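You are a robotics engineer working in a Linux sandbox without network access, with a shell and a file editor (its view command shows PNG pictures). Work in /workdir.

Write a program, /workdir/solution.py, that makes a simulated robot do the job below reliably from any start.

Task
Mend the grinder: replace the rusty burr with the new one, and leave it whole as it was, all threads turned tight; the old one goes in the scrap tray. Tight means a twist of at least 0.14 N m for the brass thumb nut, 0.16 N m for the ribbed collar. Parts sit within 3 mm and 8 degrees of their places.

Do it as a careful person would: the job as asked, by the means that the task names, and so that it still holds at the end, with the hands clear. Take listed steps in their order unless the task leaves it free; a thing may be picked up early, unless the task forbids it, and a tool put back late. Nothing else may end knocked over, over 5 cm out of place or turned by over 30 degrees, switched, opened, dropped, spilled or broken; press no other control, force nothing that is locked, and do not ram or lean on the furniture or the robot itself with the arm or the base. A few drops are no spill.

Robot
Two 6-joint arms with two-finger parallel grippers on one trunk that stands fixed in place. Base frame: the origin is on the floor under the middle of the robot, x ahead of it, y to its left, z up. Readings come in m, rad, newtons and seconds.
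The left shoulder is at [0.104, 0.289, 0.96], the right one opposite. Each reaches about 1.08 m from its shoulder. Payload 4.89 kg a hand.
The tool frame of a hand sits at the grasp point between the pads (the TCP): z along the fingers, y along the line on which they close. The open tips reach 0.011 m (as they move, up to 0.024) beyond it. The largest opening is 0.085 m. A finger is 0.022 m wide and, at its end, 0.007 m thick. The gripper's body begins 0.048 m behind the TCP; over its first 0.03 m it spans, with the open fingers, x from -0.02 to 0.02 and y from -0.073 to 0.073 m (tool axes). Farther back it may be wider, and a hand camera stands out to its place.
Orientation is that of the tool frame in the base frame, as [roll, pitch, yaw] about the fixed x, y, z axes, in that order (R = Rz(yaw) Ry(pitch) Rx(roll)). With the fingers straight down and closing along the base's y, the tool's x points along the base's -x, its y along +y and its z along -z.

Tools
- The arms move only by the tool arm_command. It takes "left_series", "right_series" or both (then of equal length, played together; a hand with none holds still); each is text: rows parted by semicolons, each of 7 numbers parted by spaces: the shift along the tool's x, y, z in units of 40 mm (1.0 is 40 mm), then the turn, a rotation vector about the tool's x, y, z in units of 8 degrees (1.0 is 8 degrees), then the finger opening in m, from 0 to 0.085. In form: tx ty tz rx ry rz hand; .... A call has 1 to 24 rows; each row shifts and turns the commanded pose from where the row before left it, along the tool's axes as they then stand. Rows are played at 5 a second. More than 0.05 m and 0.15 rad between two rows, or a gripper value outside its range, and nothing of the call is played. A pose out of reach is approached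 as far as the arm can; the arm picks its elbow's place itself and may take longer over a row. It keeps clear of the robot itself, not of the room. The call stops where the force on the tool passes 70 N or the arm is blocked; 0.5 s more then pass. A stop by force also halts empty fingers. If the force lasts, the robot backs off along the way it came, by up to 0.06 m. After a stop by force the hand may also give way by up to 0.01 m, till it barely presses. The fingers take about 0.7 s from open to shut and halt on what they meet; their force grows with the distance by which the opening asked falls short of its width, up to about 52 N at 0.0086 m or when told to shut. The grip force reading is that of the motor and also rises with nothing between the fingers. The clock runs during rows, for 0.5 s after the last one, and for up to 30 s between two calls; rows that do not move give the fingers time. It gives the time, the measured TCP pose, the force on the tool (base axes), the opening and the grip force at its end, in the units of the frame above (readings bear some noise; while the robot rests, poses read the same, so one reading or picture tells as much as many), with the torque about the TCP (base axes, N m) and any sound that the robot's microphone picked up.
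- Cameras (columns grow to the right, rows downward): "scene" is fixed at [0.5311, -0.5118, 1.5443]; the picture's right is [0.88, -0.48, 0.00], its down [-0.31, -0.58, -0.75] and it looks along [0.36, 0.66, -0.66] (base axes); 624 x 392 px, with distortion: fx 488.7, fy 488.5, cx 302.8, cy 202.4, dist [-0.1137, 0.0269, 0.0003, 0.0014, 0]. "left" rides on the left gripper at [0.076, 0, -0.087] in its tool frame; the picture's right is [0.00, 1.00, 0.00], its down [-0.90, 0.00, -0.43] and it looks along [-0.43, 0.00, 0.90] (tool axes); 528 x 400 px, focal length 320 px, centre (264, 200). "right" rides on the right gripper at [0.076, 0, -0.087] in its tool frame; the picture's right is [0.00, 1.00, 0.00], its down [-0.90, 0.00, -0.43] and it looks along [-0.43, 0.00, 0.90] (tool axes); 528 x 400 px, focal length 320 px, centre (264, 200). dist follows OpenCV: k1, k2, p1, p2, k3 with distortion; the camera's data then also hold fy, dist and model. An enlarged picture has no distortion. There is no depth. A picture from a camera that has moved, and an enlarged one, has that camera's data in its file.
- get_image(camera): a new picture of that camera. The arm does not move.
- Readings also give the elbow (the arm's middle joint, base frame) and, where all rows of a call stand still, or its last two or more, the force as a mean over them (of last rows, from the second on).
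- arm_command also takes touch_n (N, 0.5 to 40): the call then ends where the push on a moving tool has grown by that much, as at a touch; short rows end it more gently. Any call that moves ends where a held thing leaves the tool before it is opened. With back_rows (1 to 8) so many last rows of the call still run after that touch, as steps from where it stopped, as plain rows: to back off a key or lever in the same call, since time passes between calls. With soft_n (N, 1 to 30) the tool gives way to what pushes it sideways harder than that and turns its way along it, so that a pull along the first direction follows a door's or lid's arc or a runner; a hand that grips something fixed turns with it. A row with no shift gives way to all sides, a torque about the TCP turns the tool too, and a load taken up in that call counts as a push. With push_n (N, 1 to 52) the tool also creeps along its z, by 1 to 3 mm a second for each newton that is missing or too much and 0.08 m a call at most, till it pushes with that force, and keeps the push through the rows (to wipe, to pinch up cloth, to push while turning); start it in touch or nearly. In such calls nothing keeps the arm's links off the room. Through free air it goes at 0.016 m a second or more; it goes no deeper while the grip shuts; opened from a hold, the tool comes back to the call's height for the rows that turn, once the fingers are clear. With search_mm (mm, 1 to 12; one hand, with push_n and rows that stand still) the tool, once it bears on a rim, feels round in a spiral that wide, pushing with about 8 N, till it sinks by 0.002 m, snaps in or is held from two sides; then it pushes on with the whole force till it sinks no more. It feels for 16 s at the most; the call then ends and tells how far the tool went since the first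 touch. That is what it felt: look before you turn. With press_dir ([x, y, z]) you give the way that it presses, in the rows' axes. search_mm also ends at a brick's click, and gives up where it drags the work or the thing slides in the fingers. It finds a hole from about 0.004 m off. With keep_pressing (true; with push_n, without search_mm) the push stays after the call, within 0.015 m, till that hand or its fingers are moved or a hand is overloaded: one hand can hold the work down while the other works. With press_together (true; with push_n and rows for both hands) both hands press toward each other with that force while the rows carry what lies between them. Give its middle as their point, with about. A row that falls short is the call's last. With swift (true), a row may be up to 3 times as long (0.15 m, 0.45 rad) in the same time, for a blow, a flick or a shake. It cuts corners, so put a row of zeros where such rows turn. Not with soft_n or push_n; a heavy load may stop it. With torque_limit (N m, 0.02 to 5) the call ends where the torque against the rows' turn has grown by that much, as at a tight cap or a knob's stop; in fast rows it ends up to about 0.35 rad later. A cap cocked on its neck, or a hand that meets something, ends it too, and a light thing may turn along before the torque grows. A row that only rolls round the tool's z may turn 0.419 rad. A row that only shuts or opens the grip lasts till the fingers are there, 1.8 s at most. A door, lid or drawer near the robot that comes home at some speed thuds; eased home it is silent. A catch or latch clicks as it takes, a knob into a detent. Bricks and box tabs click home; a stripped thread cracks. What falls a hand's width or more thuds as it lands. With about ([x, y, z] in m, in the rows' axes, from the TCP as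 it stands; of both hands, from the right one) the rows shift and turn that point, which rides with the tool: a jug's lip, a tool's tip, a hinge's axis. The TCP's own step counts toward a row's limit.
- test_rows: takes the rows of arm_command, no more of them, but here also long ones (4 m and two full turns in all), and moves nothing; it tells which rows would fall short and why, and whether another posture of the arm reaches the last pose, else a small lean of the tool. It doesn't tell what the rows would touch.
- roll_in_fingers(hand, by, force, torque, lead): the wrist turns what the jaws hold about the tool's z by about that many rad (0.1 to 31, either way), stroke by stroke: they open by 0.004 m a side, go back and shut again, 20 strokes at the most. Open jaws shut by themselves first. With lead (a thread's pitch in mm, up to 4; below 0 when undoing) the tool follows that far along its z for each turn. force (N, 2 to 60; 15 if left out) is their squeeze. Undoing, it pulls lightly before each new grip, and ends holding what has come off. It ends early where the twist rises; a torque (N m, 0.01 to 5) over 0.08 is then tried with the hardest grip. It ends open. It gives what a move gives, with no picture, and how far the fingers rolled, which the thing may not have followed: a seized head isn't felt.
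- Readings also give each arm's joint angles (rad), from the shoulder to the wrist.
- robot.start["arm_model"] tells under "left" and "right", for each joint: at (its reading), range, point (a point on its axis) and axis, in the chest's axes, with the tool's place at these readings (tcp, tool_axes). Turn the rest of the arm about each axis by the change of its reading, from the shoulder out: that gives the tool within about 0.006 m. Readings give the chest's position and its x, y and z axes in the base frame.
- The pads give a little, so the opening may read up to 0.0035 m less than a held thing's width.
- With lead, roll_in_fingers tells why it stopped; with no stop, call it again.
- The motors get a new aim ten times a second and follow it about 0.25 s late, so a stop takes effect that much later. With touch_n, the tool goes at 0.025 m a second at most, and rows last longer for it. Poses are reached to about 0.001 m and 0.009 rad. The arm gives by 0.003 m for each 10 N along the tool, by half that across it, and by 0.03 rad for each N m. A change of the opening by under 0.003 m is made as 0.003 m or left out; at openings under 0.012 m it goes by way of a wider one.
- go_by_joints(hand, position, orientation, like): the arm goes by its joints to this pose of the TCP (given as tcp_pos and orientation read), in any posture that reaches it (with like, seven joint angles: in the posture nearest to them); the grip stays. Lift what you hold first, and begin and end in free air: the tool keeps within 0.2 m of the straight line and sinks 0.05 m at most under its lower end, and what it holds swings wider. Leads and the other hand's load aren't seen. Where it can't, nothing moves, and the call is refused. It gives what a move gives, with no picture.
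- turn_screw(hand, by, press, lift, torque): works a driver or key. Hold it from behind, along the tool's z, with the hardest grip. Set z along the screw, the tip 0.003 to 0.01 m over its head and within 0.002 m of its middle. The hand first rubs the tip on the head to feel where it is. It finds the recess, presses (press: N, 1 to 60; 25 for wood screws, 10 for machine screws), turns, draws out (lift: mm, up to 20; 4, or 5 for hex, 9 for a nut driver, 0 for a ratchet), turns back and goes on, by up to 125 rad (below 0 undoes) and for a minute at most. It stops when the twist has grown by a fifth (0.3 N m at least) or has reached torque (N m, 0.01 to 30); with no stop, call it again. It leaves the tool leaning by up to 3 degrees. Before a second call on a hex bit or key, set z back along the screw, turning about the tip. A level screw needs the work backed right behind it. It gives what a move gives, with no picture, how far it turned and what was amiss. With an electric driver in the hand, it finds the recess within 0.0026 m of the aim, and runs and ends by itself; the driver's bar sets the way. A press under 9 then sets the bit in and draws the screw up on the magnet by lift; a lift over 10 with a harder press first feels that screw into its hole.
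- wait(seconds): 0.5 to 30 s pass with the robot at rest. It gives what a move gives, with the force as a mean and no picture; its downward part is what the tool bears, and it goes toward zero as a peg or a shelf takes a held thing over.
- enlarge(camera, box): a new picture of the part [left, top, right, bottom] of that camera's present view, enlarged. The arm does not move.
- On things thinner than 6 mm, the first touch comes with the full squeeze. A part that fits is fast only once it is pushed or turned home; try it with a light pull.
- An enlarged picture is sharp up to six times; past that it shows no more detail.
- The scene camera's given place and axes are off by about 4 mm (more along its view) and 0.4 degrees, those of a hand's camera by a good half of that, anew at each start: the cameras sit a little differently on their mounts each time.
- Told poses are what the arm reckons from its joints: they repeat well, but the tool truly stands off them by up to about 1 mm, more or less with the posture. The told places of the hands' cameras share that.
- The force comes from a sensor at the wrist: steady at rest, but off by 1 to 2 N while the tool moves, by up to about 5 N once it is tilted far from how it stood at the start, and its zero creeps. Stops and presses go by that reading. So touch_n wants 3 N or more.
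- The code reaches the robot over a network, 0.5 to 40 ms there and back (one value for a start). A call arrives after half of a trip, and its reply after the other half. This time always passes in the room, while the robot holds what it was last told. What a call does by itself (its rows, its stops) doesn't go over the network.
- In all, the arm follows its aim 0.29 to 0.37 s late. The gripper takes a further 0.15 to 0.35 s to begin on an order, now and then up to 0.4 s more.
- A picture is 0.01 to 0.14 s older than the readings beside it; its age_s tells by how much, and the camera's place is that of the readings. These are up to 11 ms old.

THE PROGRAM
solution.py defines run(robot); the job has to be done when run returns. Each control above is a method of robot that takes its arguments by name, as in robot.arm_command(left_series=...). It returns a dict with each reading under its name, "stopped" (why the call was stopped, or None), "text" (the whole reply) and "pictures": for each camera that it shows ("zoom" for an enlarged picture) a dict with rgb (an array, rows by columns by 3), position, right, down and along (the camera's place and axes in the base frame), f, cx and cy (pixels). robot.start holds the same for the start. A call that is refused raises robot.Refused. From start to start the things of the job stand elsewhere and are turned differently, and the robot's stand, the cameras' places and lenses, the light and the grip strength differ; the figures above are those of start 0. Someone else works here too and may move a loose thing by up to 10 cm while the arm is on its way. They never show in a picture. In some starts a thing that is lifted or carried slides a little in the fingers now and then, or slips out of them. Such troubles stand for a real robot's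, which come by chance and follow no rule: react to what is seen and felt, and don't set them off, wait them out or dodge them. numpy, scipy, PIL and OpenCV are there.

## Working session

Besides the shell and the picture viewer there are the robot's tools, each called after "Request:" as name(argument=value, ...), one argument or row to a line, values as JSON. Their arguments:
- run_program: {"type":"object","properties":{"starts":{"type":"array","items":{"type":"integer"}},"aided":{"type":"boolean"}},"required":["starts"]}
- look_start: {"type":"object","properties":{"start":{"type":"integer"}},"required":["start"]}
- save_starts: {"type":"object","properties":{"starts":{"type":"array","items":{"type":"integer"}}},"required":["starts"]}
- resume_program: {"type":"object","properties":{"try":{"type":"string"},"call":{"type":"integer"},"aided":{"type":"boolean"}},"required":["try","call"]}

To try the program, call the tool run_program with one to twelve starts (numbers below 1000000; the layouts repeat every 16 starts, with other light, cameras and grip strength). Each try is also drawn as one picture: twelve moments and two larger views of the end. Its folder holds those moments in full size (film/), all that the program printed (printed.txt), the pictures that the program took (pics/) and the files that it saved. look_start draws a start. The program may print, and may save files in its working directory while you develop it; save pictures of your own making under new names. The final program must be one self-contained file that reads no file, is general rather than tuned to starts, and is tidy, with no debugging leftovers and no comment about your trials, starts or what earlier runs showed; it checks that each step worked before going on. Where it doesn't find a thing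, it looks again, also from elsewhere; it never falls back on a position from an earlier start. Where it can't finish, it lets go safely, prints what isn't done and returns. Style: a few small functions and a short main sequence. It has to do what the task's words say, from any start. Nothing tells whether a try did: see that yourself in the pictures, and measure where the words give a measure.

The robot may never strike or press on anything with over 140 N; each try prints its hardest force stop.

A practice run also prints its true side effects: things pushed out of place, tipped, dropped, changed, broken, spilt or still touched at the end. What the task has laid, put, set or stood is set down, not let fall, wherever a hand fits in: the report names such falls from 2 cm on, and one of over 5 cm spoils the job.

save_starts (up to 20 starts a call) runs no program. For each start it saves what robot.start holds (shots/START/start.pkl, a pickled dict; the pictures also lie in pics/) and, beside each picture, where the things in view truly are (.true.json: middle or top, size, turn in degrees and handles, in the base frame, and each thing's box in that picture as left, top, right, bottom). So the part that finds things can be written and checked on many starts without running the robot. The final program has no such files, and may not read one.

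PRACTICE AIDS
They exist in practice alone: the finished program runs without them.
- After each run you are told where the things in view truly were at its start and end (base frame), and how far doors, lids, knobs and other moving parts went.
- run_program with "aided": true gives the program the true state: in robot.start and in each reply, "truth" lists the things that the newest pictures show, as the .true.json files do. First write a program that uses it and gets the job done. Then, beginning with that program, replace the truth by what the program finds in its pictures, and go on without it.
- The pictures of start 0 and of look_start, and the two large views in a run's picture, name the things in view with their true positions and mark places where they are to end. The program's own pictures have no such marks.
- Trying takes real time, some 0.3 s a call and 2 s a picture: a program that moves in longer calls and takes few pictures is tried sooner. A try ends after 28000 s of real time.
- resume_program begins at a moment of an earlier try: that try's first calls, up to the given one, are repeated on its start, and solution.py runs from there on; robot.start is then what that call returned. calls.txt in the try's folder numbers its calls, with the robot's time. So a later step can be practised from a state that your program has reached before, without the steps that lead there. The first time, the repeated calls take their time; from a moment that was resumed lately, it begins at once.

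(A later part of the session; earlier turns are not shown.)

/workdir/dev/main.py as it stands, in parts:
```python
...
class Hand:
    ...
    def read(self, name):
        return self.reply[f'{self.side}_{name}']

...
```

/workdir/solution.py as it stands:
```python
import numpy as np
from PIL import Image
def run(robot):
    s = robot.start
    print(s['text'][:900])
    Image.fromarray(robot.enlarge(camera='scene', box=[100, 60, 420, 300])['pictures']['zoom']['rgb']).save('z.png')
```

```bash
cd /workdir; sed -n 420,850p dev/main.py
```

```text
    down, right = np.nan_to_num(np.gradient(cv2.GaussianBlur(redness(colours), (0, 0), 2.0)))
    slope = (right + 1j * down)[np.hypot(right, down) > 0.02]
    yaws = np.radians(np.arange(0, 90, 0.2))
    votes = np.exp(30 * (np.cos(4 * (np.angle(slope) - yaws[:, None])) - 1)) @ abs(slope) ** 2

    def button(pose):
        disc, ring = (np.nan_to_num(redness(sample(view.rgb, view.pixel(apply(pose, circle(radius, BUTTON)))))).mean()
                      for radius in (0.003, 0.013))
        return ring - disc + 0.05 * np.cos(heading(pose) - heading(grinder))

    return max((upright(grinder[:3, 3], yaws[votes.argmax()] + k * np.pi / 2) for k in range(4)), key=button)


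def find_tray(view, centre):
    """The pose of the scrap tray's floor: a yellow rectangle of the right size, seen whole."""
    points, colours = view.grid((*centre[:2], TABLE + 0.02), 0.5, 0.002)
    red, green, blue = np.moveaxis(np.nan_to_num(colours), 2, 0)
    yellow = np.uint8((green > 2.2 * blue + 5) & (red > green) & (red < 1.7 * green))
    for contour in cv2.findContours(yellow, cv2.RETR_EXTERNAL, cv2.CHAIN_APPROX_SIMPLE)[0]:
        middle, sides, angle = cv2.minAreaRect(contour)
        if abs(0.002 * np.sort(sides)[::-1] - TRAY_SIZE).max() < 0.018:
            place = points[0, 0, :2] + 0.002 * np.array(middle)
            return upright((*place, TABLE + TRAY_FLOOR), np.radians(angle + 90 * (sides[1] > sides[0])))
    return None


def find_room(view, centre):
    """Places on the green bench and the wooden table beside it, each with how far it is bare round them."""
    points, colours = view.grid((*centre[:2], TABLE), 0.4, 0.002)
    tint = np.log(np.nan_to_num(colours) + 4)
    tint -= tint.mean(2, keepdims=True)
    tint -= np.median(tint[tint[..., 1] - tint[..., 0] > 0.08], axis=0)
    room = np.zeros(tint.shape[:2])
    for shade, spread in ((0, 0.09), (WOOD, 0.05)):
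        bare = np.pad(np.uint8(norm(tint - shade, axis=2) < spread), 1)
        for rim in cv2.findContours(bare, cv2.RETR_EXTERNAL, cv2.CHAIN_APPROX_SIMPLE)[0]:
            if cv2.contourArea(rim) > 6000:
                top = cv2.fillConvexPoly(0 * bare, cv2.convexHull(rim), 1)
                to_things, to_rim = (0.002 * cv2.distanceTransform(mask, cv2.DIST_L2, 5) for mask in (bare, top))
                room = np.maximum(room, np.minimum(to_things, to_rim - 0.018)[1:-1, 1:-1])
    return points[::5, ::5].reshape(-1, 3), room[::5, ::5].ravel()


# ---------------------------------------------------------------- the arm

def fingertip(opening):
    """How far the fingertips reach beyond the TCP."""
    return np.interp(opening, (0.02, 0.039, 0.056, 0.085), (0.024, 0.0215, 0.018, 0.011))


def hull(opening):
    """Points on the fingers, their links, the gripper's body, the wrist and the camera, in the tool frame."""
    half = opening / 2
    boxes = [(0, 0.011, half + 0.008, fingertip(opening)), (0, 0.018, half + 0.02, -0.015),
             (0, 0.02, half + 0.032, -0.03), (0, 0.04, 0.073, -0.06)]
    boxes += [(0, 0.05, 0.045, z) for z in np.arange(-0.21, -0.08, 0.02)]
    boxes += [(0.08, 0.03, 0.035, z) for z in (-0.06, -0.085, -0.11)]
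    return np.array([(x + dx * i, dy * j, z) for x, dx, dy, z in boxes for i in (-1, 0, 1) for j in (-1, -0.4, 0.4, 1)])


class Hand:
    """One arm, with its gripper and its camera."""

    def __init__(self, robot, side):
        self.robot, self.side, self.mount = robot, side, CAMERA
        self.outward = 1 if side == 'left' else -1
        self.shoulder = np.array([0.06, 0.42 * self.outward, 0.96])
        self.opening, self.part, self.hold = WIDE_OPEN, None, None
        self.note(robot.start, True)

    def note(self, reply, aimless=False):
        self.reply = reply
        self.pose = frame(self.read('tcp_pos'), Rotation.from_euler('xyz', self.read('orientation')).as_rotvec())
        stop = reply['stopped'] or ('a pose is out of reach' if 'out of reach' in reply['text'] else '')
        if aimless or stop:
            self.aim = self.pose
        return stop

    def read(self, name):
        return self.reply[f'{self.side}_{name}']

    def bearing(self, pose):
        x, y, _ = pose[:3, 3] - self.shoulder
        return np.arctan2(y, x)

    def distance(self, pose):
        return norm((pose[:3, 3] - self.shoulder)[:2])

    def posture(self, pose):
        """For the tool at pose: the forearm's end from the shoulder, how the wrist leans outward, and its spin."""
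        x, y, z = apply(pose, WRIST) - self.shoulder
        out = np.sqrt(max(0.0, x * x + y * y - 0.133 ** 2))
        plane = upright((0, 0, 0), np.arctan2(y, x) + self.outward * np.arctan2(0.133, out))
        tool = plane.T @ pose
        lean = np.arctan2(tool[0, 2], -tool[2, 2])
        link = np.array([np.cos(lean), 0, np.sin(lean)])
        return apply(plane, (out, 0, z) - 0.0997 * link), lean, np.arctan2(link @ tool[:3, 1], -link @ tool[:3, 0])

    def reaches(self, pose):
        forearm, lean, _ = self.posture(pose)
        return norm(forearm) < 0.812 and lean > -0.6

    def eased(self, pose):
        """The pose, leaning outward as far as it takes to reach it."""
        bearing, pose = self.bearing(pose), pose.copy()
        lean = frame(turn=0.03 * np.array([np.sin(bearing), -np.cos(bearing), 0]))[:3, :3]
        while not self.reaches(pose) and pose[2, 2] < -0.62:
            pose[:3, :3] = lean @ pose[:3, :3]
        return pose

    def above(self, pose, by):
        """A pose so far above this one, leaned and drawn in as far as it takes to reach it."""
        pose = self.eased(raised(pose, by))
        while norm(self.posture(pose)[0]) > 0.812:
            pose[:3, 3] -= 0.01 * (pose[:3, 3] - self.shoulder) * (1, 1, 0.2)
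        return pose

    def way(self, goal, step):
        """Poses from the present aim straight to goal, at most step apart, with the wrist kept in its range."""
        start, shift = self.aim, (goal - self.aim)[:3, 3]
        swing = np.cross(start[:3, 2], goal[:3, 2])
        swing /= np.sinc(np.arctan2(norm(swing), start[:3, 2] @ goal[:3, 2]) / np.pi)
        spin = self.posture(goal)[2] - self.posture(start)[2]
        spin += wrap(heading(inv(frame(turn=swing) @ start) @ goal) - spin)
        count = int(max(norm(shift) / step, np.hypot(norm(swing), spin) / min(0.14, 4 * step))) + 1
        return [frame(start[:3, 3] + shift * share, swing * share) @ frame(-start[:3, 3]) @ start
                @ frame(turn=(0, 0, spin * share)) for share in np.linspace(0, 1, count + 1)]

    def play(self, goal, step, rest=0, **options):
        """Goes straight to goal and rests for so many rows; gives why it was stopped, if it was."""
        poses, self.aim = self.way(goal, step) + [goal] * rest, goal
        moves = [inv(before) @ after for before, after in zip(poses, poses[1:])]
        rows = [(*move[:3, 3] / 0.04, *Rotation.from_matrix(move[:3, :3]).as_rotvec(degrees=True) / 8, self.opening)
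                for move in moves]
        for first in range(0, len(rows), 24):
            series = '; '.join(' '.join(f'{value:.6f}' for value in row) for row in rows[first:first + 24])
            stop = self.note(self.robot.arm_command(**{f'{self.side}_series': series}, **options))
            if stop:
                break
        if self.part and ('left the tool' in stop or self.read('opening') < self.part.span - 0.004):
            lost, self.part = self.part, None
            lost.fallen = lost.ever_fell = True
            lost.pose = lost.resting((*(self.pose @ inv(self.hold))[:2, 3], TABLE), heading(lost.pose))
            raise Mishap(f'the {lost.name} slipped out of the fingers')
        return stop

    def move(self, goal, rest=0):
        stop = self.play(goal, 0.03 if self.part else 0.045, rest)
        if stop:
            raise Mishap(stop)

    def feel(self, goal, force=5):
        """Goes slowly to goal; tells whether it met something on the way."""
        return bool(self.play(goal, 0.005, touch_n=force))

    def press(self, force, **options):
        """Pushes straight down with this force."""
        self.play(self.aim, 0.01, 5, push_n=force, press_dir=list(-self.aim[2, :3]), **options)
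        self.aim = self.pose

    def set_fingers(self, opening):
        self.opening = opening
        self.play(self.aim, 0.01)

    def roll(self, **how):
        stop = self.note(self.robot.roll_in_fingers(hand=self.side, **how), True)
        return stop, abs(self.reply.get('fingers rolled', 0))

    def travel(self, goal, level):
        """Goes to goal by a way on which the TCP crosses the bench no lower than level."""
        if self.aim[2, 3] < level - 0.002:
            self.move(self.above(self.aim, level - self.aim[2, 3]))
        if goal[2, 3] < level - 0.002:
            self.move(self.above(goal, level - goal[2, 3]))
        self.move(self.eased(goal), rest=2)

    def look(self, pose=None, radius=None):
        """A picture; enlarged round pose, if one is given."""
        camera = self.pose @ self.mount
        if pose is None:
            return View(self.robot.get_image(camera=self.side)['pictures'][self.side], camera)
        whole = self.robot.start['pictures'][self.side]
        view, size = View(whole, camera), np.array(whole['rgb'].shape[1::-1]) / 2
        half = size * np.clip(radius * view.scale(pose) / size[1], 1 / 6, 0.9)
        middle = view.pixel(pose[:3, 3]).clip(half, 2 * size - half)
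        box = [int(v) for v in (*(middle - half), *(middle + half))]
        return View(self.robot.enlarge(camera=self.side, box=box)['pictures']['zoom'], camera)

    def calibrate(self, view):
        """Finds how the camera sits on its mount, from a view of the wide open fingers."""
        seen = view.sweep(FINGERTIPS, self.pose, (0.005, 0.005, 0.006, 0, 0, 0))
        seen, share = view.fit(FINGERTIPS, seen, (0.005, 0.005, 0.005, 0, 0, 0.004))
        if share > 0.6:
            self.mount = inv(seen) @ view.camera
            view.camera = self.pose @ self.mount
        return share > 0.6


# ---------------------------------------------------------------- the job

def hold_at(tips, tool, span):
    """The tool's pose in the frame of a part that it holds, from the place of the fingertips."""
    return frame(tips - fingertip(span) * tool[:3, 2]) @ tool


def holds_from_above(part, tilts):
    """The holds on a standing part, each with its cost."""
    part.span, part.tilt, holds = part.width, 0.0, []
    for yaw, tilt in itertools.product(np.arange(24) * np.pi / 12, tilts):
        tool, depth = downward(yaw, tilt), part.depth - 0.011 * abs(np.sin(tilt))
        holds.append((hold_at(tool[:3, 1] * part.aside - (0, 0, depth), tool, part.span), 2 * abs(tilt)))
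    return holds


def holds_across(part, turn):
    """The holds across the upper end of a toppled part, which is to be turned so far toward upright."""
    by_foot, holds = slant(part.pose) > UPSIDE_DOWN, []
    part.span, part.tilt = 2 * part.profile[-1, 0] if by_foot else part.width, max(0.0, slant(part.pose) - turn)
    for yaw, tilt, depth, beyond in itertools.product((0, np.pi), np.arange(48) * np.pi / 24, BITES, BITES):
        tool = downward(yaw, tilt)
        place = (0, 0, depth - part.height) if by_foot else tool[:3, 1] * part.aside - (0, 0, depth)
        holds.append((hold_at(place + beyond * tool[:3, 2], tool, part.span), -60 * (depth + beyond)))
    return holds


def holds_by_the_ends(part):
    """The holds by which a part that lies against something can be taken away from it."""
    part.span, part.tilt, holds = part.height, slant(part.pose), []
    for yaw, tilt, skew in itertools.product((-np.pi / 2, np.pi / 2), LEANS, (0, 0.2, -0.2)):
        tool = frame(turn=(0, skew - np.pi / 2, 0)) @ downward(yaw, tilt)
        holds.append((hold_at(part.middle + 0.003 * tool[:3, 2], tool, part.span), 2 * abs(tilt) + 3 * abs(skew)))
    return holds


def vantage(pose, distance, yaw, tilt=0.18, ray=0.25):
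    """The tool's pose from which its camera sees pose at this distance, past whatever it holds."""
    return frame(pose[:3, 3]) @ downward(yaw, tilt) @ frame(-CAMERA[:3, 3] - distance * np.array([-ray, 0, 1]))


class Job:
    """What is known of the bench, and the steps of the work."""

    def __init__(self, robot):
        *self.stack, self.new_burr = make_parts()
        self.robot, self.neck, self.parts = robot, self.stack[0], self.stack[1:] + [self.new_burr]
        self.hands = [Hand(robot, 'left'), Hand(robot, 'right')]        # the first does the work
        self.hand = self.grinder = self.tray = self.room = None
        self.blocked = []       # poses that the tool could not get to in this step

    # ---- where things are

    def seat_of(self, part):
        return raised(self.grinder, part.seat)

    def housing(self):
        return self.grinder @ frame((0, -0.0055, 0))

    def top(self):
        """The height of the grinder as far as it is built."""
        return TABLE + max(STUD_TOP, *(part.seat for part in self.stack))

    def rise(self, part, pose):
        """How far a part has to go up from pose to be clear of the grinder."""
        below = [other.seat for other in self.stack if other is not part]
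        return max(0.01, TABLE + max(STUD_TOP, *below) + 0.008 + part.height - pose[2, 3])

    def is_on_axis(self, pose):
        return norm((pose - self.grinder)[:2, 3]) < 0.02 and pose[2, 3] > TABLE + BODY_TOP

    def clearance(self, points, but):
        """The least distance from these points to the grinder, the tray's walls and the parts, but for one."""
        blocks = [(self.housing(), HOUSING / 2 - 0.007, 0.008, TABLE + BODY_TOP),
                  (self.grinder @ frame(BUTTON), (0, 0), 0.008, TABLE + BODY_TOP + 0.006),
                  (self.grinder, (0, 0), self.neck.radius, TABLE + self.neck.seat),
                  (self.grinder, (0, 0), 0.004, TABLE + STUD_TOP)]
        blocks += [(upright(part.pose[:3, 3]), (0, 0), part.radius, part.pose[2, 3])
                   for part in self.parts if part.pose is not None and part is not but and part is not self.hand.part]
        for side in np.array([(1, 0), (-1, 0), (0, 1), (0, -1)]) * TRAY_SIZE / 2 if self.tray is not None else ():
            blocks.append((self.tray @ frame((*0.9 * side, 0)), TRAY_SIZE / 2 - abs(side), 0.007, TABLE + 0.022))
        return min(np.maximum(norm(np.maximum(abs(apply(inv(pose), points)[:, :2]) - half, 0), axis=1) - radius,
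                              points[:, 2] - top).min() for pose, half, radius, top in blocks)

    def go(self, goal):
        """Takes the hand to goal, over the top of the grinder unless it is already near."""
        hand = self.hand
        below = 0.035 + (hand.part.height if hand.part else 0)
        near = norm((goal - hand.aim)[:2, 3]) < 0.06 and slant(inv(hand.aim) @ goal) < 0.7
        hand.travel(goal, min(goal[2, 3], hand.aim[2, 3]) if near else self.top() + 0.015 + below)

    def overlook(self, number, *detail):
        """A view of the bench round the grinder, from one of several places."""
        ahead, aside, yaw, tilt = OVERLOOKS[number]
        self.go(vantage(upright(self.grinder[:3, 3] + (ahead, aside, 0)), 0.5, yaw, tilt, 0.13 + tilt))
        if not self.hand.part and self.hand.opening < WIDE_OPEN:
            self.hand.set_fingers(WIDE_OPEN)
        return self.hand.look(*detail)

    def take_over(self, hand):
        """Readies one hand, and moves the other out of its way."""
        if hand is not self.hand:
            idle = self.hands[hand is self.hands[0]]
            idle.travel(frame(idle.shoulder * (1, 1.6, 1) + (0.26, 0, 0.16)) @ downward(0, 0), 1.1)
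            self.hand = hand
        if hand.mount is CAMERA and not any(hand.calibrate(self.overlook(k)) for k in range(len(OVERLOOKS))):
            raise Mishap('the camera does not show the fingers')

    def hand_for(self, pose):
        """Readies the working hand, or the other one if the pose lies far out on its side."""
        if not self.hand.part:
            self.take_over(min(self.hands, key=lambda hand: max(FAR, hand.distance(pose))))
        return self.hand

    def survey(self):
        view = self.overlook(0)
        self.room, tray = find_room(view, self.grinder[:3, 3]), find_tray(view, self.grinder[:3, 3])
        self.tray = self.tray if tray is None else tray
        self.grinder = find_heading(view, self.grinder)
        for part in self.stack:
            part.pose = self.seat_of(part)

    def could_stand(self, part, place, view):
        """Whether a part may stand there: on the grinder if it is high up, else on the bench and in plain view."""
        if place[2] > TABLE + BODY_TOP:
            return part in self.stack or all(abs(apply(inv(self.housing()), place)[:2]) < HOUSING / 2)
        sightline = np.linspace(place + (0, 0, 0.02), view.camera[:3, 3], 30)
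        red, green, blue = sample(view.rgb, view.pixel(circle(part.radius + 0.015, (*place[:2], TABLE))))[:, 0].T
        return np.mean((green > 1.08 * red) | (green > 1.3 * blue)) > 0.3 and self.clearance(sightline, part) > 0

    def could_lie(self, part, pose):
        """Whether a part may lie so: on the grinder, or on the bench and not where another part is."""
        ground = part.ground(pose)
        *place, level = apply(inv(self.housing()), ground)
        if all(np.abs(place) < HOUSING / 2):
            return BODY_TOP - 0.015 < level < self.top() - TABLE + 0.015
        if abs(level) > 0.012 or not part.may_rest(pose) and self.clearance(ground[None], part) > part.size:
            return False
        return all(norm((other.pose[:3, 3] - ground)[:2]) > other.radius for other in self.parts if other is not part)

    def seek_standing(self, part, number):
        """Where the part seems to stand, as seen from one of the overlooks."""
        heights = [part.seat] if part in self.stack else [part.height]
        if part.pose is not None:
            heights += [height for height in (part.height, part.seat, BODY_TOP + part.height) if height not in heights]
        yaw = heading(self.grinder if part.pose is None else part.pose)
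        for height in heights:
            hand = self.hand_for(self.grinder)
            view, centre = self.overlook(number), np.array([*self.grinder[:2, 3], TABLE + height])
            places = view.search(part.outline, centre, 0.45 if height < BODY_TOP else 0.16)
            guesses = [upright(place, yaw) for place in places if self.could_stand(part, place, view)][:3]
            yield from [hand.look(guess, 2 * part.radius).shows(part, guess) for guess in guesses]

    def seek_lying(self, part, turn):
        """Where the part seems to lie: patch by patch on the grinder and the bench, from where it last was."""
        last = part.ground(part.pose)
        places = [self.grinder[:3, 3] + (0, 0, level) for level in (BODY_TOP, self.top() - TABLE - 0.015)]
        places += [(last[0] + x, last[1] + y, TABLE) for x, y in itertools.product((-0.18, 0, 0.18), repeat=2)]
        for place in sorted(places, key=lambda place: norm((place - last)[:2])):
            guess, hand = part.resting(place, 0), self.hand_for(self.grinder)
            pose = hand.eased(vantage(upright((*place[:2], TABLE)), 0.5, hand.bearing(guess) + turn))
            if hand.reaches(pose) and norm(hand.posture(pose)[0]) > 0.4:
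                self.go(pose)
                yield hand.look(guess, 0.1 + part.size).tumbled(part, guess, 0.1, lambda pose: self.could_lie(part, pose))

    def sightings(self, part):
        """Where the part may be, as the whole bench is searched from one place after another."""
        if part.fallen and norm((part.pose - self.grinder)[:2, 3]) < 0.03:
            yield self.seat_of(part)
        yield part.pose
        for number, turn in enumerate((0, 0.8, -0.8, 0.4)):
            yield from self.seek_standing(part, number)
            if part.fallen or part.pose is not None and number == 3:
                yield from self.seek_lying(part, turn)

    def approach(self, part, guess, turn):
        """Takes the camera as near to guess as is safe; tells whether it has a clear view."""
        hand = self.hand_for(guess)
        near, ray = (0.17 + hand.part.height / 2, 0.25 - 2 * hand.part.radius) if hand.part else (0.18, 0.25)
        for distance, more in itertools.product((near, 0.26, 0.36), (0, 0.5, -0.5, 1, -1, 1.6, -1.6)):
            pose = hand.eased(vantage(guess, distance, hand.bearing(guess) + turn + more, ray=ray))
            sightline = np.linspace(apply(pose, CAMERA[:3, 3]), guess[:3, 3], 12)[:-2]
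            if hand.reaches(pose) and min(self.clearance(apply(pose, hull(hand.opening)), part) - 0.015,
                                          self.clearance(sightline, part) - 0.005) > 0:
                self.go(pose)
                return True
        return False

    def inspect(self, part, guess):
        """The exact pose of the part if the camera shows it about at guess, else None."""
        lying, axis = None, guess[:3, 2]
        if slant(guess) > ASKEW:
            view = self.hand.look(guess @ frame(part.middle), 1.2 * part.size + 0.015)
            lying = view.tumbled(part, guess, 0.015, lambda pose: pose[:3, 2] @ axis > 0.75 and self.could_lie(part, pose))
            guess = guess if lying is None else lying
            if slant(guess) > TOPPLED:
                return lying
            guess = part.resting(part.ground(guess), heading(guess))
        view = self.hand.look(guess, 1.2 * part.radius + 0.008)
        pose = view.shows(part, guess)
        if pose is None:
            return lying if lying is not None and slant(lying) > ASKEW else None
        if part.ever_fell and 180 in part.rests and not self.is_on_axis(pose) and view.is_reversed(part, pose, 0.015):
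            return pose @ part.flip
        return pose

    def locate(self, part):
        """Finds a part exactly, and so the grinder if the part sits on it."""
        guesses = (guess for guess in self.sightings(part) if guess is not None)
        looks = (self.inspect(part, guess) for guess in guesses for turn in (0, 0.4) if self.approach(part, guess, turn))
        pose = next((pose for pose in looks if pose is not None), None)
        if pose is None:
            raise Lost(f'the {part.name} is nowhere to be seen')
        part.pose = pose if slant(pose) > 0.07 else upright(pose[:3, 3], heading(pose))
        if not part.measured and abs(pose[2, 3] - TABLE - part.seat) < 0.005:
            part.seat, part.measured = pose[2, 3] - TABLE, True
        if self.is_seated(part):
            self.grinder = upright((*pose[:2, 3], TABLE), heading(self.grinder))
            self.stack = [other for other in self.stack if other is not part] + [part]
            for other in self.stack[:-1]:
                other.pose = self.seat_of(other)
        elif part in self.stack and not self.is_over_seat(part):
            self.stack.remove(part)

    def neighbours(self, part, within):
        """The loose parts near this one, the nearest first."""
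        gaps = {other: norm((other.pose - part.pose)[:2, 3]) - other.radius
                for other in self.parts if other is not part and other not in self.stack}
        return [other for other in sorted(gaps, key=gaps.get) if gaps[other] < within]

    def is_seated(self, part):
        level = abs(part.pose[2, 3] - TABLE - part.seat) < 0.002 and slant(part.pose) < 0.07
        return level and (part in self.stack or self.is_on_axis(part.pose))
```

```bash
cd /workdir; sed -n 850,1240p dev/main.py
```

```text
        return level and (part in self.stack or self.is_on_axis(part.pose))

    def is_over_seat(self, part):
        x, y, z = (part.pose - self.seat_of(part))[:3, 3]
        return np.hypot(x, y) < 0.004 and -0.002 < z < 0.012 and slant(part.pose) < 0.07

    def locate_tray(self):
        hand = self.hand
        for number in range(-1, len(OVERLOOKS)):
            if number < 0 and self.tray is not None:
                self.go(vantage(self.tray, 0.34, hand.bearing(self.tray)))
            tray = find_tray(hand.look() if number < 0 else self.overlook(number), self.grinder[:3, 3])
            if tray is not None:
                self.tray = tray
                return
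        raise Lost('the scrap tray is nowhere to be seen')

    # ---- planning

    def strain(self, part, pose, hold):
        """How awkward it is to hold the part at pose in this way; infinite where it cannot be done."""
        hand, tool, on_axis = self.hand, pose @ hold, self.is_on_axis(pose) and slant(pose) < TOPPLED
        forearm, _, spin = hand.posture(tool)
        forearm += hand.shoulder
        if abs(spin) > 2.9 or not hand.reaches(raised(tool, self.rise(part, pose) if on_axis else 0.025)):
            return np.inf
        if apply(tool, hull(part.span))[:, 2].min() < part.ground(pose)[2] + 0.0019 or forearm[2] < TABLE + 0.09:
            return np.inf
        gap = 1.0 if on_axis else min(self.clearance(apply(tool, hull(part.opening())), part),
                                      self.clearance(forearm[None], part) - 0.07)
        return np.inf if gap < 0.001 else 0.1 * abs(spin) + 2 * (abs(spin) > 1.9) + 30 * max(0.0, 0.012 - gap)

    def plan(self, part, holds, goals):
        """The cost of the easiest hold that serves to take the part and to put it at one of the goals, and that hold."""
        least, best = np.inf, None
        for hold, cost in holds:
            cost += self.strain(part, part.pose, hold)
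            offsets = [part.pose @ hold - tool for tool in self.blocked]
            cost += (0, 0.3, np.inf)[min(2, sum(norm(off) < 0.6 and norm(off[:, 3]) < 0.03 for off in offsets))]
            if cost < least:
                cost += min(self.strain(part, goal, hold) for goal in goals)
                least, best = (cost, hold) if cost < least else (least, best)
        return least, best

    def plan_rescue(self, part):
        """A hold on a part that has toppled or stands in a tight spot, if there is one."""
        tilt, place, (x, y, _) = slant(part.pose), part.ground(part.pose), part.pose[:3, 2]
        yaws = np.arange(12) * np.pi / 6 if tilt > np.pi - ASKEW else [np.arctan2(y, x)]

        def option(kind, yaw):
            part.pose = part.resting(place, yaw, tilt)
            holds = kind(part)
            goals = [part.resting((*place[:2], TABLE + 0.25), yaw + turn, part.tilt) for turn in TURNS]
            return *self.plan(part, holds, goals), part.pose

        hold = self.plan(part, holds_from_above(part, LEANS), [part.pose])[1] if tilt < TOPPLED else None
        for kind in (partial(holds_across, turn=RIGHTING), partial(holds_across, turn=0), holds_by_the_ends):
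            if hold is None and tilt > TOPPLED:
                _, hold, part.pose = min((option(kind, yaw) for yaw in yaws), key=lambda option: option[0])
        return hold

    def free_spot(self, part, hold):
        """A place on the bench for a part held in this way: roomy, clear of the hand and near the grinder."""
        places, room = self.room
        for other in self.parts:
            if other is not part and other.pose is not None:
                room = np.minimum(room, norm((places - other.pose[:3, 3])[:, :2], axis=1) - other.radius - 0.01)
        costs = 0.15 * norm(places - self.grinder[:3, 3], axis=1) - np.minimum(room - part.radius, 0.045)
        if part.tilt > TOPPLED:     # it is to be taken up again with a leaning hand
            costs += 0.5 * (norm(places - self.hand.shoulder, axis=1) - 0.82).clip(0) - 0.5 * room.clip(0, 0.12)
        tips, best, least = np.outer((-1, 1), (0, part.span / 2 + 0.015, 0)), None, np.inf
        for index, turn in itertools.product(np.argsort(costs), TURNS):
            if costs[index] < least and room[index] > part.radius + 0.008:
                spot = part.resting(places[index], heading(part.pose) + turn, part.tilt)
                lengthwise = np.sin(part.tilt) * abs(np.cos(heading(spot) - self.hand.bearing(spot)))
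                cost = costs[index] + 0.02 * self.strain(part, spot, hold) + 0.03 * lengthwise
                if cost < least and all(room[norm(places - tip, axis=1).argmin()] > 0 for tip in apply(spot @ hold, tips)):
                    cost += max(0.0, 0.035 - self.clearance(apply(spot @ hold, hull(part.opening())), part))
                    best, least = (spot, cost) if cost < least else (best, least)
        if best is None:
            raise Mishap(f'there is no room for the {part.name}')
        return best

    def seats(self, part):
        return [self.seat_of(part) @ upright((0, 0, 0), 2 * np.pi * k / part.ways) for k in range(part.ways)]

    # ---- handling

    def reach_for(self, part, hold):
        hand, tool = self.hand, part.pose @ hold
        hand.opening, way_in = part.opening(), np.array([0, 0, -1])
        if part.aside:      # one finger has to go in along its wall
            way_in = tool[:3, 2] if slant(part.pose) > TOPPLED else -part.pose[:3, 2]
        self.go(hand.eased(frame(-0.045 * way_in) @ tool))
        if hand.feel(tool):
            self.blocked.append(tool)
            raise Mishap(f'the fingers met something on their way to the {part.name}')

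    def take(self, part, hold):
        """Grips the part, unscrews it if need be and lifts it clear."""
        hand, fitted = self.hand, self.is_on_axis(part.pose)
        self.reach_for(part, hold)
        if part.pitch and self.is_over_seat(part):
            self.unscrew(part)
        else:
            hold = hold @ frame((1, 0, 1) * (inv(part.pose @ hold) @ hand.pose)[:3, 3])
        hand.set_fingers(0)
        if abs(hand.read('opening') - part.span) > 0.003:
            raise Mishap(f'the fingers did not close on the {part.name}')
        hand.part, hand.hold, part.tight = part, hold, False
        self.stack = [other for other in self.stack if other is not part]
        if fitted:
            self.lift()

    def lift(self):
        """Draws the held part straight up, till it is clear of the grinder."""
        hand, part = self.hand, self.hand.part
        if hand.feel(hand.eased(raised(hand.aim, self.rise(part, hand.pose @ inv(hand.hold)))), 12):
            self.let_go()
            raise Mishap(f'the {part.name} is caught')

    def check_hold(self):
        """Sees how far the part has slid down in the fingers."""
        hand, part = self.hand, self.hand.part
        hand.move(hand.aim, rest=1)
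        pose = hand.pose @ inv(hand.hold)
        view = hand.look(pose, 1.2 * part.radius + 0.008)
        seen = view.sweep(part.outline, raised(pose, -0.004), (0.0006, 0.0006, 0.007, 0, 0, 0))
        seen, share = view.fit(part.outline, seen, (0.0005, 0.0005, 0.003, 0, 0, 0))
        if share > 0.3:
            hand.hold = raised(hand.hold, (pose - seen)[2, 3])

    def lower(self, goal, beyond):
        """Lowers the held part toward goal till it bears."""
        hand = self.hand
        foot = np.array([0, 0, -hand.part.height])
        x, y, _ = apply(hand.aim @ inv(hand.hold), foot) - apply(hand.pose @ inv(hand.hold), foot)
        if not hand.feel(frame((x, y, -beyond)) @ goal @ hand.hold, 4):
            raise Mishap(f'there is nothing under the {hand.part.name}')

    def gap(self, goal):
        """How far the held part is above goal."""
        return (self.hand.pose @ inv(self.hand.hold) - goal)[2, 3]

    def let_go(self):
        hand, part = self.hand, self.hand.part
        opening = (part.span if part else hand.read('opening')) + 0.022
        if part:
            hand.part, part.pose, part.fallen = None, hand.pose @ inv(hand.hold), part.tilt > 0
        hand.set_fingers(min(WIDE_OPEN, opening))
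        hand.move(hand.above(hand.aim, 0.035))

    def set_down(self, spot):
        hand = self.hand
        self.go(raised(spot, 0.025) @ hand.hold)
        if slant(hand.part.pose) < TOPPLED:
            self.check_hold()
        hand.move(raised(spot, 0.015) @ hand.hold, rest=1)
        self.lower(spot, 0.015)
        if self.gap(spot) > 0.008:
            raise Mishap(f'something is in the way of the {hand.part.name}')
        self.let_go()

    def set_aside(self, part, hold):
        spot = self.free_spot(part, hold)
        self.take(part, hold)
        self.set_down(spot)

    def insert(self, seat):
        """Lowers the held part onto its seat or the start of its thread, feeling round for the way in."""
        hand, part = self.hand, self.hand.part
        rise, start = self.rise(part, seat), raised(seat, part.travel)
        self.go(raised(seat, rise) @ hand.hold)
        self.check_hold()
        for turn in (0, 0.07, -0.07):
            hand.move(raised(seat, rise) @ upright((0, 0, 0), turn) @ hand.hold, rest=1)
            self.lower(start @ upright((0, 0, 0), turn), 0.006)
            for _ in range(3):
                if self.gap(start) > 0.002:
                    hand.press(8, search_mm=3)
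            hand.press(3)
            if norm((hand.pose @ inv(hand.hold) - seat)[:2, 3]) > 0.0045:
                break
            if self.gap(start) < 0.002:
                return
            self.lift()
        raise Mishap(f'the {part.name} does not go in')

    def unscrew(self, part):
        if not self.is_seated(part):        # a thread that has only just caught binds till it is turned in
            self.hand.roll(by=0.6, force=30, lead=1000 * part.pitch, torque=part.twist)
        for _ in range(8):
            stop, _ = self.hand.roll(by=-31, force=60, lead=-1000 * part.pitch)
            if 'come off' in stop:
                return
            if stop or self.hand.pose[2, 3] - part.pose[2, 3] > 0.015 + fingertip(part.width) - part.depth:
                break
        raise Mishap(f'the {part.name} does not come off its thread')

    def screw_on(self, part):
        """Turns the part home, and then feels whether it bears the twist that it should."""
        hand, turned = self.hand, 0
        hand.part = None
        part.pose = self.seat_of(part)
        while turned < 2 * np.pi * part.travel / part.pitch + 8:
            stop, rolled = hand.roll(by=31, force=30, lead=1000 * part.pitch, torque=part.twist + 0.08)
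            turned += rolled + 1
            if stop:
                break
        hand.opening = part.width + 0.011
        part.tight = 'nothing' not in stop and self.bears(part.twist + 0.08)
        self.let_go()

    def bears(self, twist):
        """Turns on with the hardest grip, in small steps; tells whether the twist grew that far."""
        hand = self.hand
        if hand.posture(hand.aim)[2] > 1.5:
            hand.move(hand.aim @ frame(turn=(0, 0, -1.5)))
        hand.note(self.robot.wait(seconds=3))
        free, times = hand.read('wrist_torque')[2], 0
        hand.set_fingers(0)
        for _ in range(15):
            hand.move(hand.aim @ frame(turn=(0, 0, 0.03)))
            times += int((hand.read('wrist_torque')[2] - free) / twist)
            if times >= 2:
                return True
        return False

    def recover(self):
        """After a mishap: puts down what the hand still holds and draws back."""
        hand = self.hand
        for _ in range(3):
            try:
                if not hand.part:
                    return self.let_go()
                if self.is_on_axis(hand.pose @ inv(hand.hold)):
                    self.lift()
                self.survey()
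                return self.set_down(self.free_spot(hand.part, hand.hold))
            except Mishap as mishap:
                print(mishap)
        if hand.part:
            hand.feel(raised(hand.aim, TABLE - hand.aim[2, 3]))
        self.let_go()

    # ---- the steps

    def shift(self, part, exact=False):
        """Gives a part a better stand elsewhere; tells whether the fingers could get at it."""
        if not exact:
            self.locate(part)
        self.survey()
        hold = self.plan_rescue(part)
        if hold is not None:
            self.set_aside(part, hold)
        return hold is not None

    def attempt(self, part, goals, act):
        """Acts on a part with a hold that suits one of the goals; where there is none, makes for one."""
        holds = holds_from_above(part, [0] if part.pitch else [tilt for tilt in LEANS if 0 <= tilt < 0.6])
        _, hold = self.plan(part, holds if slant(part.pose) < ASKEW and self.hand is self.hands[0] else [], goals)
        if hold is not None:
            act(hold)
        elif not self.shift(part, exact=True) and not any(self.shift(other) for other in self.neighbours(part, 0.1)):
            raise Mishap(f'the fingers cannot get at the {part.name}')

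    def clear_up(self, part, mishap):
        """Lifts away what may overhang a lost part, or checks the things round one that was not reached."""
        lost = isinstance(mishap, Lost)
        for other in self.neighbours(part, 0.25 if lost else 0.17):
            if lost and part.fallen and other.radius > 1.5 * other.profile[-1, 0]:
                self.shift(other)
            elif self.blocked and not lost:
                self.locate(other)

    def repeat(self, part, is_done, goals, act):
        """Acts on a part till a look at it shows that the step is done."""
        self.blocked, searches, mishaps = [], 0, []
        for left in range(TRIES, -1, -1):
            try:
                if mishaps:
                    self.clear_up(part, mishaps.pop())
                self.locate(part)
                if is_done():
                    return
                if left:
                    self.attempt(part, goals(), act)
            except Mishap as mishap:
                print(mishap)
                self.recover()
                mishaps, searches = [mishap], searches + isinstance(mishap, Lost)
                if searches == SEARCHES:
                    break
        raise Mishap(f'giving up on the {part.name}')

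    def begin(self):
        """Finds the grinder, chooses the hand, and finds the rest with that hand's camera."""
        pictures = (self.robot.get_image(camera='scene') if k else self.robot.start for k in range(3))
        found = (find_grinder(reply['pictures']['scene']) for reply in pictures)
        self.grinder = next((pose for pose in found if pose is not None), None)
        if self.grinder is None:
            raise Lost('the grinder is nowhere to be seen')
        self.hands.sort(key=lambda hand: hand.distance(self.grinder))
        self.look_round()
        if self.stretch(self.hands[1]) < self.stretch(self.hands[0]):
            self.hands.reverse()
            self.look_round()

    def look_round(self):
        lid = self.stack[-1]
        lid.measured = False
        self.take_over(self.hands[0])
        self.locate(lid)
        self.survey()
        if self.tray is None:
            self.locate_tray()
        self.locate(self.new_burr)

    def stretch(self, hand):
        """How near this hand comes to the end of its reach in the job."""
        grinder, burr, tray = (hand.distance(pose) for pose in (self.grinder, self.new_burr.pose, self.tray))
        return max(grinder - 0.89, burr - 1.0, tray - 1.04, 0)

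    def put_aside(self, part):
        def is_done():
            return part.pose[2, 3] < TABLE + part.height + 0.008 and slant(part.pose) < 0.07

        self.survey()
        self.repeat(part, is_done, lambda: [part.pose], lambda hold: self.set_aside(part, hold))

    def scrap(self, part):
        def spots():
            return [raised(self.tray, part.height) @ upright((0, 0, 0), k * np.pi / 4) for k in range(8)]

        def act(hold):
            self.take(part, hold)
            self.locate_tray()
            self.set_down(min(spots(), key=lambda spot: self.strain(part, spot, hold)))

        def is_done():
            return all(abs((inv(self.tray) @ part.pose)[:2, 3]) < TRAY_SIZE / 2 - 0.01) and not part.fallen

        self.locate_tray()
        self.repeat(part, is_done, spots, act)
        self.new_burr.seat, self.new_burr.measured = part.seat, True

    def mount(self, part):
        def act(hold):
            if part.pitch and self.is_over_seat(part) and not part.tight:
                self.reach_for(part, hold)
            else:
                self.take(part, hold)
                self.locate(self.stack[-1])
                if part.key is not None:
                    self.grinder = find_heading(self.hand.look(), self.grinder)
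                self.insert(min(self.seats(part), key=lambda seat: self.strain(part, seat, hold)))
            self.screw_on(part) if part.pitch else self.let_go()

        def is_done():
            return self.is_seated(part) and (part.tight if part.pitch else not part.fallen)

        self.repeat(part, is_done, lambda: self.seats(part), act)

    def stand_clear(self):
        if self.hand:
            if self.hand.part:
                self.recover()
            self.go(frame(self.hand.shoulder * (1, 0.8, 1) + (0.4, 0, 0.15)) @ downward(0, 0))


def run(robot):
    job = Job(robot)
    old_burr, *others = job.stack[1:]
    steps = [('find the things', job.begin, ())]
    steps += [(f'take off the {part.name}', job.put_aside, (part,)) for part in others[::-1]]
    steps += [('scrap the rusty burr', job.scrap, (old_burr,))]
    steps += [(f'fit the {part.name}', job.mount, (part,)) for part in [job.new_burr, *others]]
    steps += [('check the scrap tray', job.scrap, (old_burr,))]
    try:
        while steps:
            _, step, arguments = steps[0]
            step(*arguments)
            job.take_over(job.hands[0])
            steps.pop(0)
        print('The grinder is mended.')
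    except (Mishap, robot.Refused) as mishap:
        print(f'Stopped: {mishap}. Not done: ' + ', '.join(name for name, _, _ in steps))
    try:
        job.stand_clear()
    except (Mishap, robot.Refused) as mishap:
        print(f'The hand is not drawn back: {mishap}')
```

```bash
cd /workdir; cat dev/main.py dev/hook.py dev/inject2.py > solution.py; python3 -c "import ast;ast.parse(open('solution.py').read())"; cp dev/main.py dev/main_045.py
```

```text
(no output)
```

Request:
run_program(
  starts=[0,1,2,3,4,5,6,7],
  aided=true,
)

```text
start 0: the program ran to its end; ended at 1220 s after 428 calls; force stops 0; side effects: none; picture: runs/045_start0/film.png
truly, at the start (base frame, m): coffee grinder middle [0.891, 0.194, 0.808], turned -70.0 degrees; new burr middle [0.739, -0.005, 0.755], turned -120.0 degrees; bean hopper middle [0.896, 0.196, 0.899], turned -70.0 degrees; hopper lid middle [0.896, 0.196, 0.941], turned -70.0 degrees; ribbed collar middle [0.896, 0.196, 0.857], turned -70.0 degrees; scrap top [0.878, -0.025, 0.744], turned -46.0 degrees
truly, at the end (base frame, m): coffee grinder middle [0.891, 0.194, 0.808], turned -70.0 degrees; bean hopper middle [0.896, 0.195, 0.899], turned -68.0 degrees; hopper lid middle [0.896, 0.195, 0.941], turned -69.0 degrees; ribbed collar middle [0.896, 0.196, 0.858], turned -68.0 degrees; rusty burr middle [0.878, -0.025, 0.759], turned -137.0 degrees; scrap top [0.878, -0.025, 0.744], turned -46.0 degrees
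truly, parts that move: spares box lid flap turns from 90 (shut) to 0 (open) degrees: 0 at the start, 0 to 0 on the way, 0 at the end; spares box left lid wing turns from 90 (shut) to 0 (open) degrees: 0 at the start, 0 to 0 on the way, 0 at the end; spares box lid turns from 90 (shut) to 0 (open) degrees: 0 at the start, 0 to 0 on the way, 0 at the end; spares box right lid wing turns from 90 (shut) to 0 (open) degrees: 0 at the start, 0 to 0 on the way, 0 at the end
5 drops 5 slips [426] The grinder is mended.

start 1: the program ran to its end; ended at 1057 s after 368 calls; force stops 0; side effects: none; picture: runs/045_start1/film.png
truly, at the start (base frame, m): coffee grinder middle [0.848, 0.271, 0.808], turned -83.0 degrees; new burr middle [0.803, 0.032, 0.755], turned 155.0 degrees; bean hopper middle [0.853, 0.271, 0.899], turned -83.0 degrees; hopper lid middle [0.853, 0.271, 0.941], turned -83.0 degrees; ribbed collar middle [0.853, 0.271, 0.857], turned -83.0 degrees; scrap top [0.913, 0.081, 0.744], turned -109.0 degrees; yellow plug middle [0.836, 0.565, 0.746], turned -90.0 degrees; yellow plug middle [0.836, 0.605, 0.746], turned -90.0 degrees
truly, at the end (base frame, m): coffee grinder middle [0.848, 0.271, 0.808], turned -83.0 degrees; bean hopper middle [0.854, 0.272, 0.899], turned -81.0 degrees; hopper lid middle [0.853, 0.273, 0.941], turned -80.0 degrees; ribbed collar middle [0.853, 0.271, 0.858], turned -82.0 degrees; rusty burr middle [0.912, 0.083, 0.759], turned -109.0 degrees; scrap top [0.913, 0.081, 0.744], turned -109.0 degrees
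truly, parts that move: spares box lid flap turns from 90 (shut) to 0 (open) degrees: 0 at the start, 0 to 0 on the way, 0 at the end; spares box lid turns from 90 (shut) to 0 (open) degrees: 0 at the start, 0 to 0 on the way, 0 at the end; spares box left lid wing turns from 90 (shut) to 0 (open) degrees: 0 at the start, 0 to 0 on the way, 0 at the end; spares box right lid wing turns from 90 (shut) to 0 (open) degrees: 0 at the start, 0 to 0 on the way, 0 at the end
3 drops 3 slips [214] the fingers did not close on the thumb nut | [366] The grinder is mended.

start 2: the program ran to its end; ended at 1188 s after 466 calls; force stops 0; side effects: none; picture: runs/045_start2/film.png
truly, at the start (base frame, m): coffee grinder middle [0.798, 0.004, 0.808], turned -94.0 degrees; new burr middle [0.957, -0.079, 0.755], turned 21.0 degrees; bean hopper middle [0.803, 0.004, 0.899], turned -94.0 degrees; hopper lid middle [0.803, 0.004, 0.941], turned -94.0 degrees; ribbed collar middle [0.803, 0.004, 0.857], turned -94.0 degrees; scrap top [0.94, -0.2, 0.744], turned -90.0 degrees; yellow carton middle [0.765, -0.345, 0.749], turned -86.0 degrees; green tape roll middle [0.847, -0.345, 0.749], turned -90.0 degrees; spares box left lid wing middle [0.78, -0.557, 0.741], turned to 0.0 degrees (shut 90.0, open 0.0)
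truly, at the end (base frame, m): coffee grinder middle [0.798, 0.004, 0.808], turned -95.0 degrees; bean hopper middle [0.804, 0.003, 0.899], turned 63.0 degrees; hopper lid middle [0.804, 0.003, 0.941], turned -95.0 degrees; ribbed collar middle [0.803, 0.004, 0.858], turned -94.0 degrees; rusty burr middle [0.939, -0.201, 0.759], turned -45.0 degrees; scrap top [0.94, -0.2, 0.744], turned -90.0 degrees
truly, parts that move: spares box left lid wing turns from 90 (shut) to 0 (open) degrees: 0 at the start, 0 to 0 on the way, 0 at the end; spares box lid flap turns from 90 (shut) to 0 (open) degrees: 0 at the start, 0 to 0 on the way, 0 at the end; spares box lid turns from 90 (shut) to 0 (open) degrees: 0 at the start, 0 to 0 on the way, 0 at the end
4 drops 4 slips [182] the fingers did not close on the new burr | [464] The grinder is mended.

start 3: the program ran to its end; ended at 1534 s after 882 calls; force stops 0; side effects: none; picture: runs/045_start3/film.png
truly, at the start (base frame, m): coffee grinder middle [0.646, 0.035, 0.808], turned -115.0 degrees; new burr middle [0.785, 0.119, 0.755], turned 25.0 degrees; bean hopper middle [0.651, 0.032, 0.899], turned -115.0 degrees; hopper lid middle [0.651, 0.032, 0.941], turned -115.0 degrees; ribbed collar middle [0.651, 0.032, 0.857], turned -115.0 degrees; scrap top [0.79, -0.15, 0.744], turned -90.0 degrees
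truly, at the end (base frame, m): coffee grinder middle [0.646, 0.035, 0.808], turned -115.0 degrees; new burr middle [0.785, 0.119, 0.755], turned 25.0 degrees; ring burr middle [0.651, 0.353, 0.752], turned -35.0 degrees; bean hopper middle [0.601, 0.183, 0.775], turned -86.0 degrees; hopper lid middle [0.64, -0.147, 0.754], turned -115.0 degrees; brass thumb nut middle [0.651, 0.353, 0.757], turned 17.0 degrees; ribbed collar middle [0.901, 0.113, 0.758], turned 29.0 degrees; rusty burr middle [0.65, 0.032, 0.85], turned -115.0 degrees; scrap top [0.79, -0.15, 0.744], turned -90.0 degrees
truly, parts that move: spares box lid flap turns from 90 (shut) to 0 (open) degrees: 0 at the start, 0 to 0 on the way, 0 at the end; spares box left lid wing turns from 90 (shut) to 0 (open) degrees: 0 at the start, 0 to 0 on the way, 0 at the end; spares box lid turns from 90 (shut) to 0 (open) degrees: 0 at the start, 0 to 0 on the way, 0 at the end; spares box right lid wing turns from 90 (shut) to 0 (open) degrees: 0 at the start, 0 to 0 on the way, 0 at the end
4 drops 4 slips [363] the thumb nut is nowhere to be seen | [540] the thumb nut is nowhere to be seen | [879] the thumb nut is nowhere to be seen | [881] Stopped: giving up on the thumb nut. Not done: take off the thumb nut,

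start 4: the program ran to its end; ended at 1116 s after 398 calls; force stops 0; side effects: none; picture: runs/045_start4/film.png
truly, at the start (base frame, m): coffee grinder middle [0.876, 0.076, 0.808], turned -107.0 degrees; new burr middle [0.721, -0.055, 0.755], turned -44.0 degrees; bean hopper middle [0.881, 0.075, 0.899], turned -107.0 degrees; hopper lid middle [0.881, 0.075, 0.941], turned -107.0 degrees; ribbed collar middle [0.881, 0.075, 0.857], turned -107.0 degrees; scrap top [0.841, -0.179, 0.744], turned -156.0 degrees
truly, at the end (base frame, m): coffee grinder middle [0.876, 0.076, 0.808], turned -107.0 degrees; bean hopper middle [0.881, 0.075, 0.899], turned 58.0 degrees; hopper lid middle [0.881, 0.075, 0.941], turned 64.0 degrees; ribbed collar middle [0.881, 0.075, 0.858], turned -106.0 degrees; rusty burr middle [0.839, -0.177, 0.759], turned -111.0 degrees; scrap top [0.841, -0.179, 0.744], turned -156.0 degrees
truly, parts that move: spares box lid flap turns from 90 (shut) to 0 (open) degrees: 0 at the start, 0 to 0 on the way, 0 at the end; spares box lid turns from 90 (shut) to 0 (open) degrees: 0 at the start, 0 to 0 on the way, 0 at the end; spares box right lid wing turns from 90 (shut) to 0 (open) degrees: 0 at the start, 0 to 0 on the way, 0 at the end
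4 drops 4 slips [396] The grinder is mended.

start 5: the program ran to its end; ended at 641 s after 505 calls; force stops 0; side effects: cg hopper on the floor; picture: runs/045_start5/film.png
truly, at the start (base frame, m): coffee grinder middle [0.813, 0.127, 0.808], turned -120.0 degrees; new burr middle [0.894, -0.015, 0.755], turned 9.0 degrees; bean hopper middle [0.817, 0.124, 0.899], turned -120.0 degrees; hopper lid middle [0.817, 0.124, 0.941], turned -120.0 degrees; ribbed collar middle [0.817, 0.124, 0.857], turned -120.0 degrees; scrap top [0.808, -0.121, 0.744], turned 104.0 degrees
truly, at the end (base frame, m): coffee grinder middle [0.813, 0.127, 0.808], turned -120.0 degrees; new burr middle [0.894, -0.015, 0.755], turned 9.0 degrees; ring burr middle [0.817, 0.124, 0.847], turned -120.0 degrees; hopper lid middle [0.717, 0.014, 0.754], turned -52.0 degrees; brass thumb nut middle [0.817, 0.124, 0.872], turned -120.0 degrees; ribbed collar middle [0.817, 0.124, 0.857], turned -120.0 degrees; scrap top [0.808, -0.121, 0.744], turned 104.0 degrees
truly, parts that move: spares box lid flap turns from 90 (shut) to 0 (open) degrees: 0 at the start, 0 to 0 on the way, 0 at the end
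1 drops 1 slips [203] the hopper is nowhere to be seen | [352] the hopper is nowhere to be seen | [502] the hopper is nowhere to be seen | [504] Stopped: giving up on the hopper. Not done: take off the hopper, take

start 6: the program ran to its end; ended at 1035 s after 368 calls; force stops 0; side effects: none; picture: runs/045_start6/film.png
truly, at the start (base frame, m): coffee grinder middle [0.725, 0.242, 0.808], turned -137.0 degrees; new burr middle [0.581, 0.049, 0.755], turned 144.0 degrees; bean hopper middle [0.728, 0.238, 0.899], turned -137.0 degrees; hopper lid middle [0.728, 0.238, 0.941], turned -137.0 degrees; ribbed collar middle [0.728, 0.238, 0.857], turned -137.0 degrees; scrap top [0.79, 0.0, 0.744], turned -90.0 degrees; yellow plug middle [0.736, 0.565, 0.746], turned -90.0 degrees; yellow carton middle [0.615, -0.145, 0.749], turned -86.0 degrees; yellow plug middle [0.736, 0.605, 0.746], turned -90.0 degrees; purple plug middle [0.736, 0.64, 0.746], turned -90.0 degrees
truly, at the end (base frame, m): coffee grinder middle [0.725, 0.242, 0.808], turned -137.0 degrees; bean hopper middle [0.728, 0.237, 0.899], turned -139.0 degrees; hopper lid middle [0.728, 0.238, 0.941], turned -133.0 degrees; ribbed collar middle [0.728, 0.238, 0.858], turned -3.0 degrees; rusty burr middle [0.788, 0.001, 0.759], turned -134.0 degrees; scrap top [0.79, 0.0, 0.744], turned -90.0 degrees
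truly, parts that move: spares box lid flap turns from 90 (shut) to 0 (open) degrees: 0 at the start, 0 to 0 on the way, 0 at the end; spares box left lid wing turns from 90 (shut) to 0 (open) degrees: 0 at the start, 0 to 0 on the way, 0 at the end; spares box lid turns from 90 (shut) to 0 (open) degrees: 0 at the start, 0 to 0 on the way, 0 at the end; spares box right lid wing turns from 90 (shut) to 0 (open) degrees: 0 at the start, 0 to 0 on the way, 0 at the end
3 drops 3 slips [55] the fingers met something on their way to the lid | [366] The grinder is mended.

start 7: the program ran to its end; ended at 809 s after 453 calls; force stops 0; side effects: none; picture: runs/045_start7/film.png
truly, at the start (base frame, m): coffee grinder middle [0.823, 0.256, 0.808], turned -112.0 degrees; new burr middle [0.63, -0.073, 0.755], turned 139.0 degrees; bean hopper middle [0.828, 0.254, 0.899], turned -112.0 degrees; hopper lid middle [0.828, 0.254, 0.941], turned -112.0 degrees; ribbed collar middle [0.828, 0.254, 0.857], turned -112.0 degrees; scrap top [0.722, -0.004, 0.744], turned -92.0 degrees; yellow carton middle [0.665, -0.145, 0.749], turned -86.0 degrees; scrap tray middle [0.722, -0.004, 0.751], turned -92.0 degrees
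truly, at the end (base frame, m): coffee grinder middle [0.823, 0.256, 0.808], turned -112.0 degrees; new burr middle [0.63, -0.073, 0.755], turned 139.0 degrees; ring burr middle [0.655, 0.265, 0.76], turned -29.0 degrees; bean hopper middle [0.808, 0.135, 0.775], turned -152.0 degrees; hopper lid middle [0.698, 0.154, 0.754], turned -44.0 degrees; brass thumb nut middle [0.828, 0.254, 0.872], turned -112.0 degrees; ribbed collar middle [0.867, 0.064, 0.758], turned -112.0 degrees; rusty burr middle [0.828, 0.254, 0.85], turned -112.0 degrees; scrap top [0.722, -0.004, 0.744], turned -92.0 degrees
truly, parts that move: spares box lid flap turns from 90 (shut) to 0 (open) degrees: 0 at the start, 0 to 0 on the way, 0 at the end; spares box left lid wing turns from 90 (shut) to 0 (open) degrees: 0 at the start, 0 to 0 on the way, 0 at the end; spares box lid turns from 90 (shut) to 0 (open) degrees: 0 at the start, 0 to 0 on the way, 0 at the end; spares box right lid wing turns from 90 (shut) to 0 (open) degrees: 0 at the start, 0 to 0 on the way, 0 at the end; spares box left back ear turns from 90 (shut) to 0 (open) degrees: 0 at the start, 0 to 0 on the way, 0 at the end
1 drops 1 slips [256] the ring burr is nowhere to be seen | [373] the fingers did not close on the ring burr | [387] the fingers did not close on the ring burr | ... | [447] the fingers did not close on the ring burr | [451] Stopped: giving up on the ring burr. Not done: take off the ring burr,
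```

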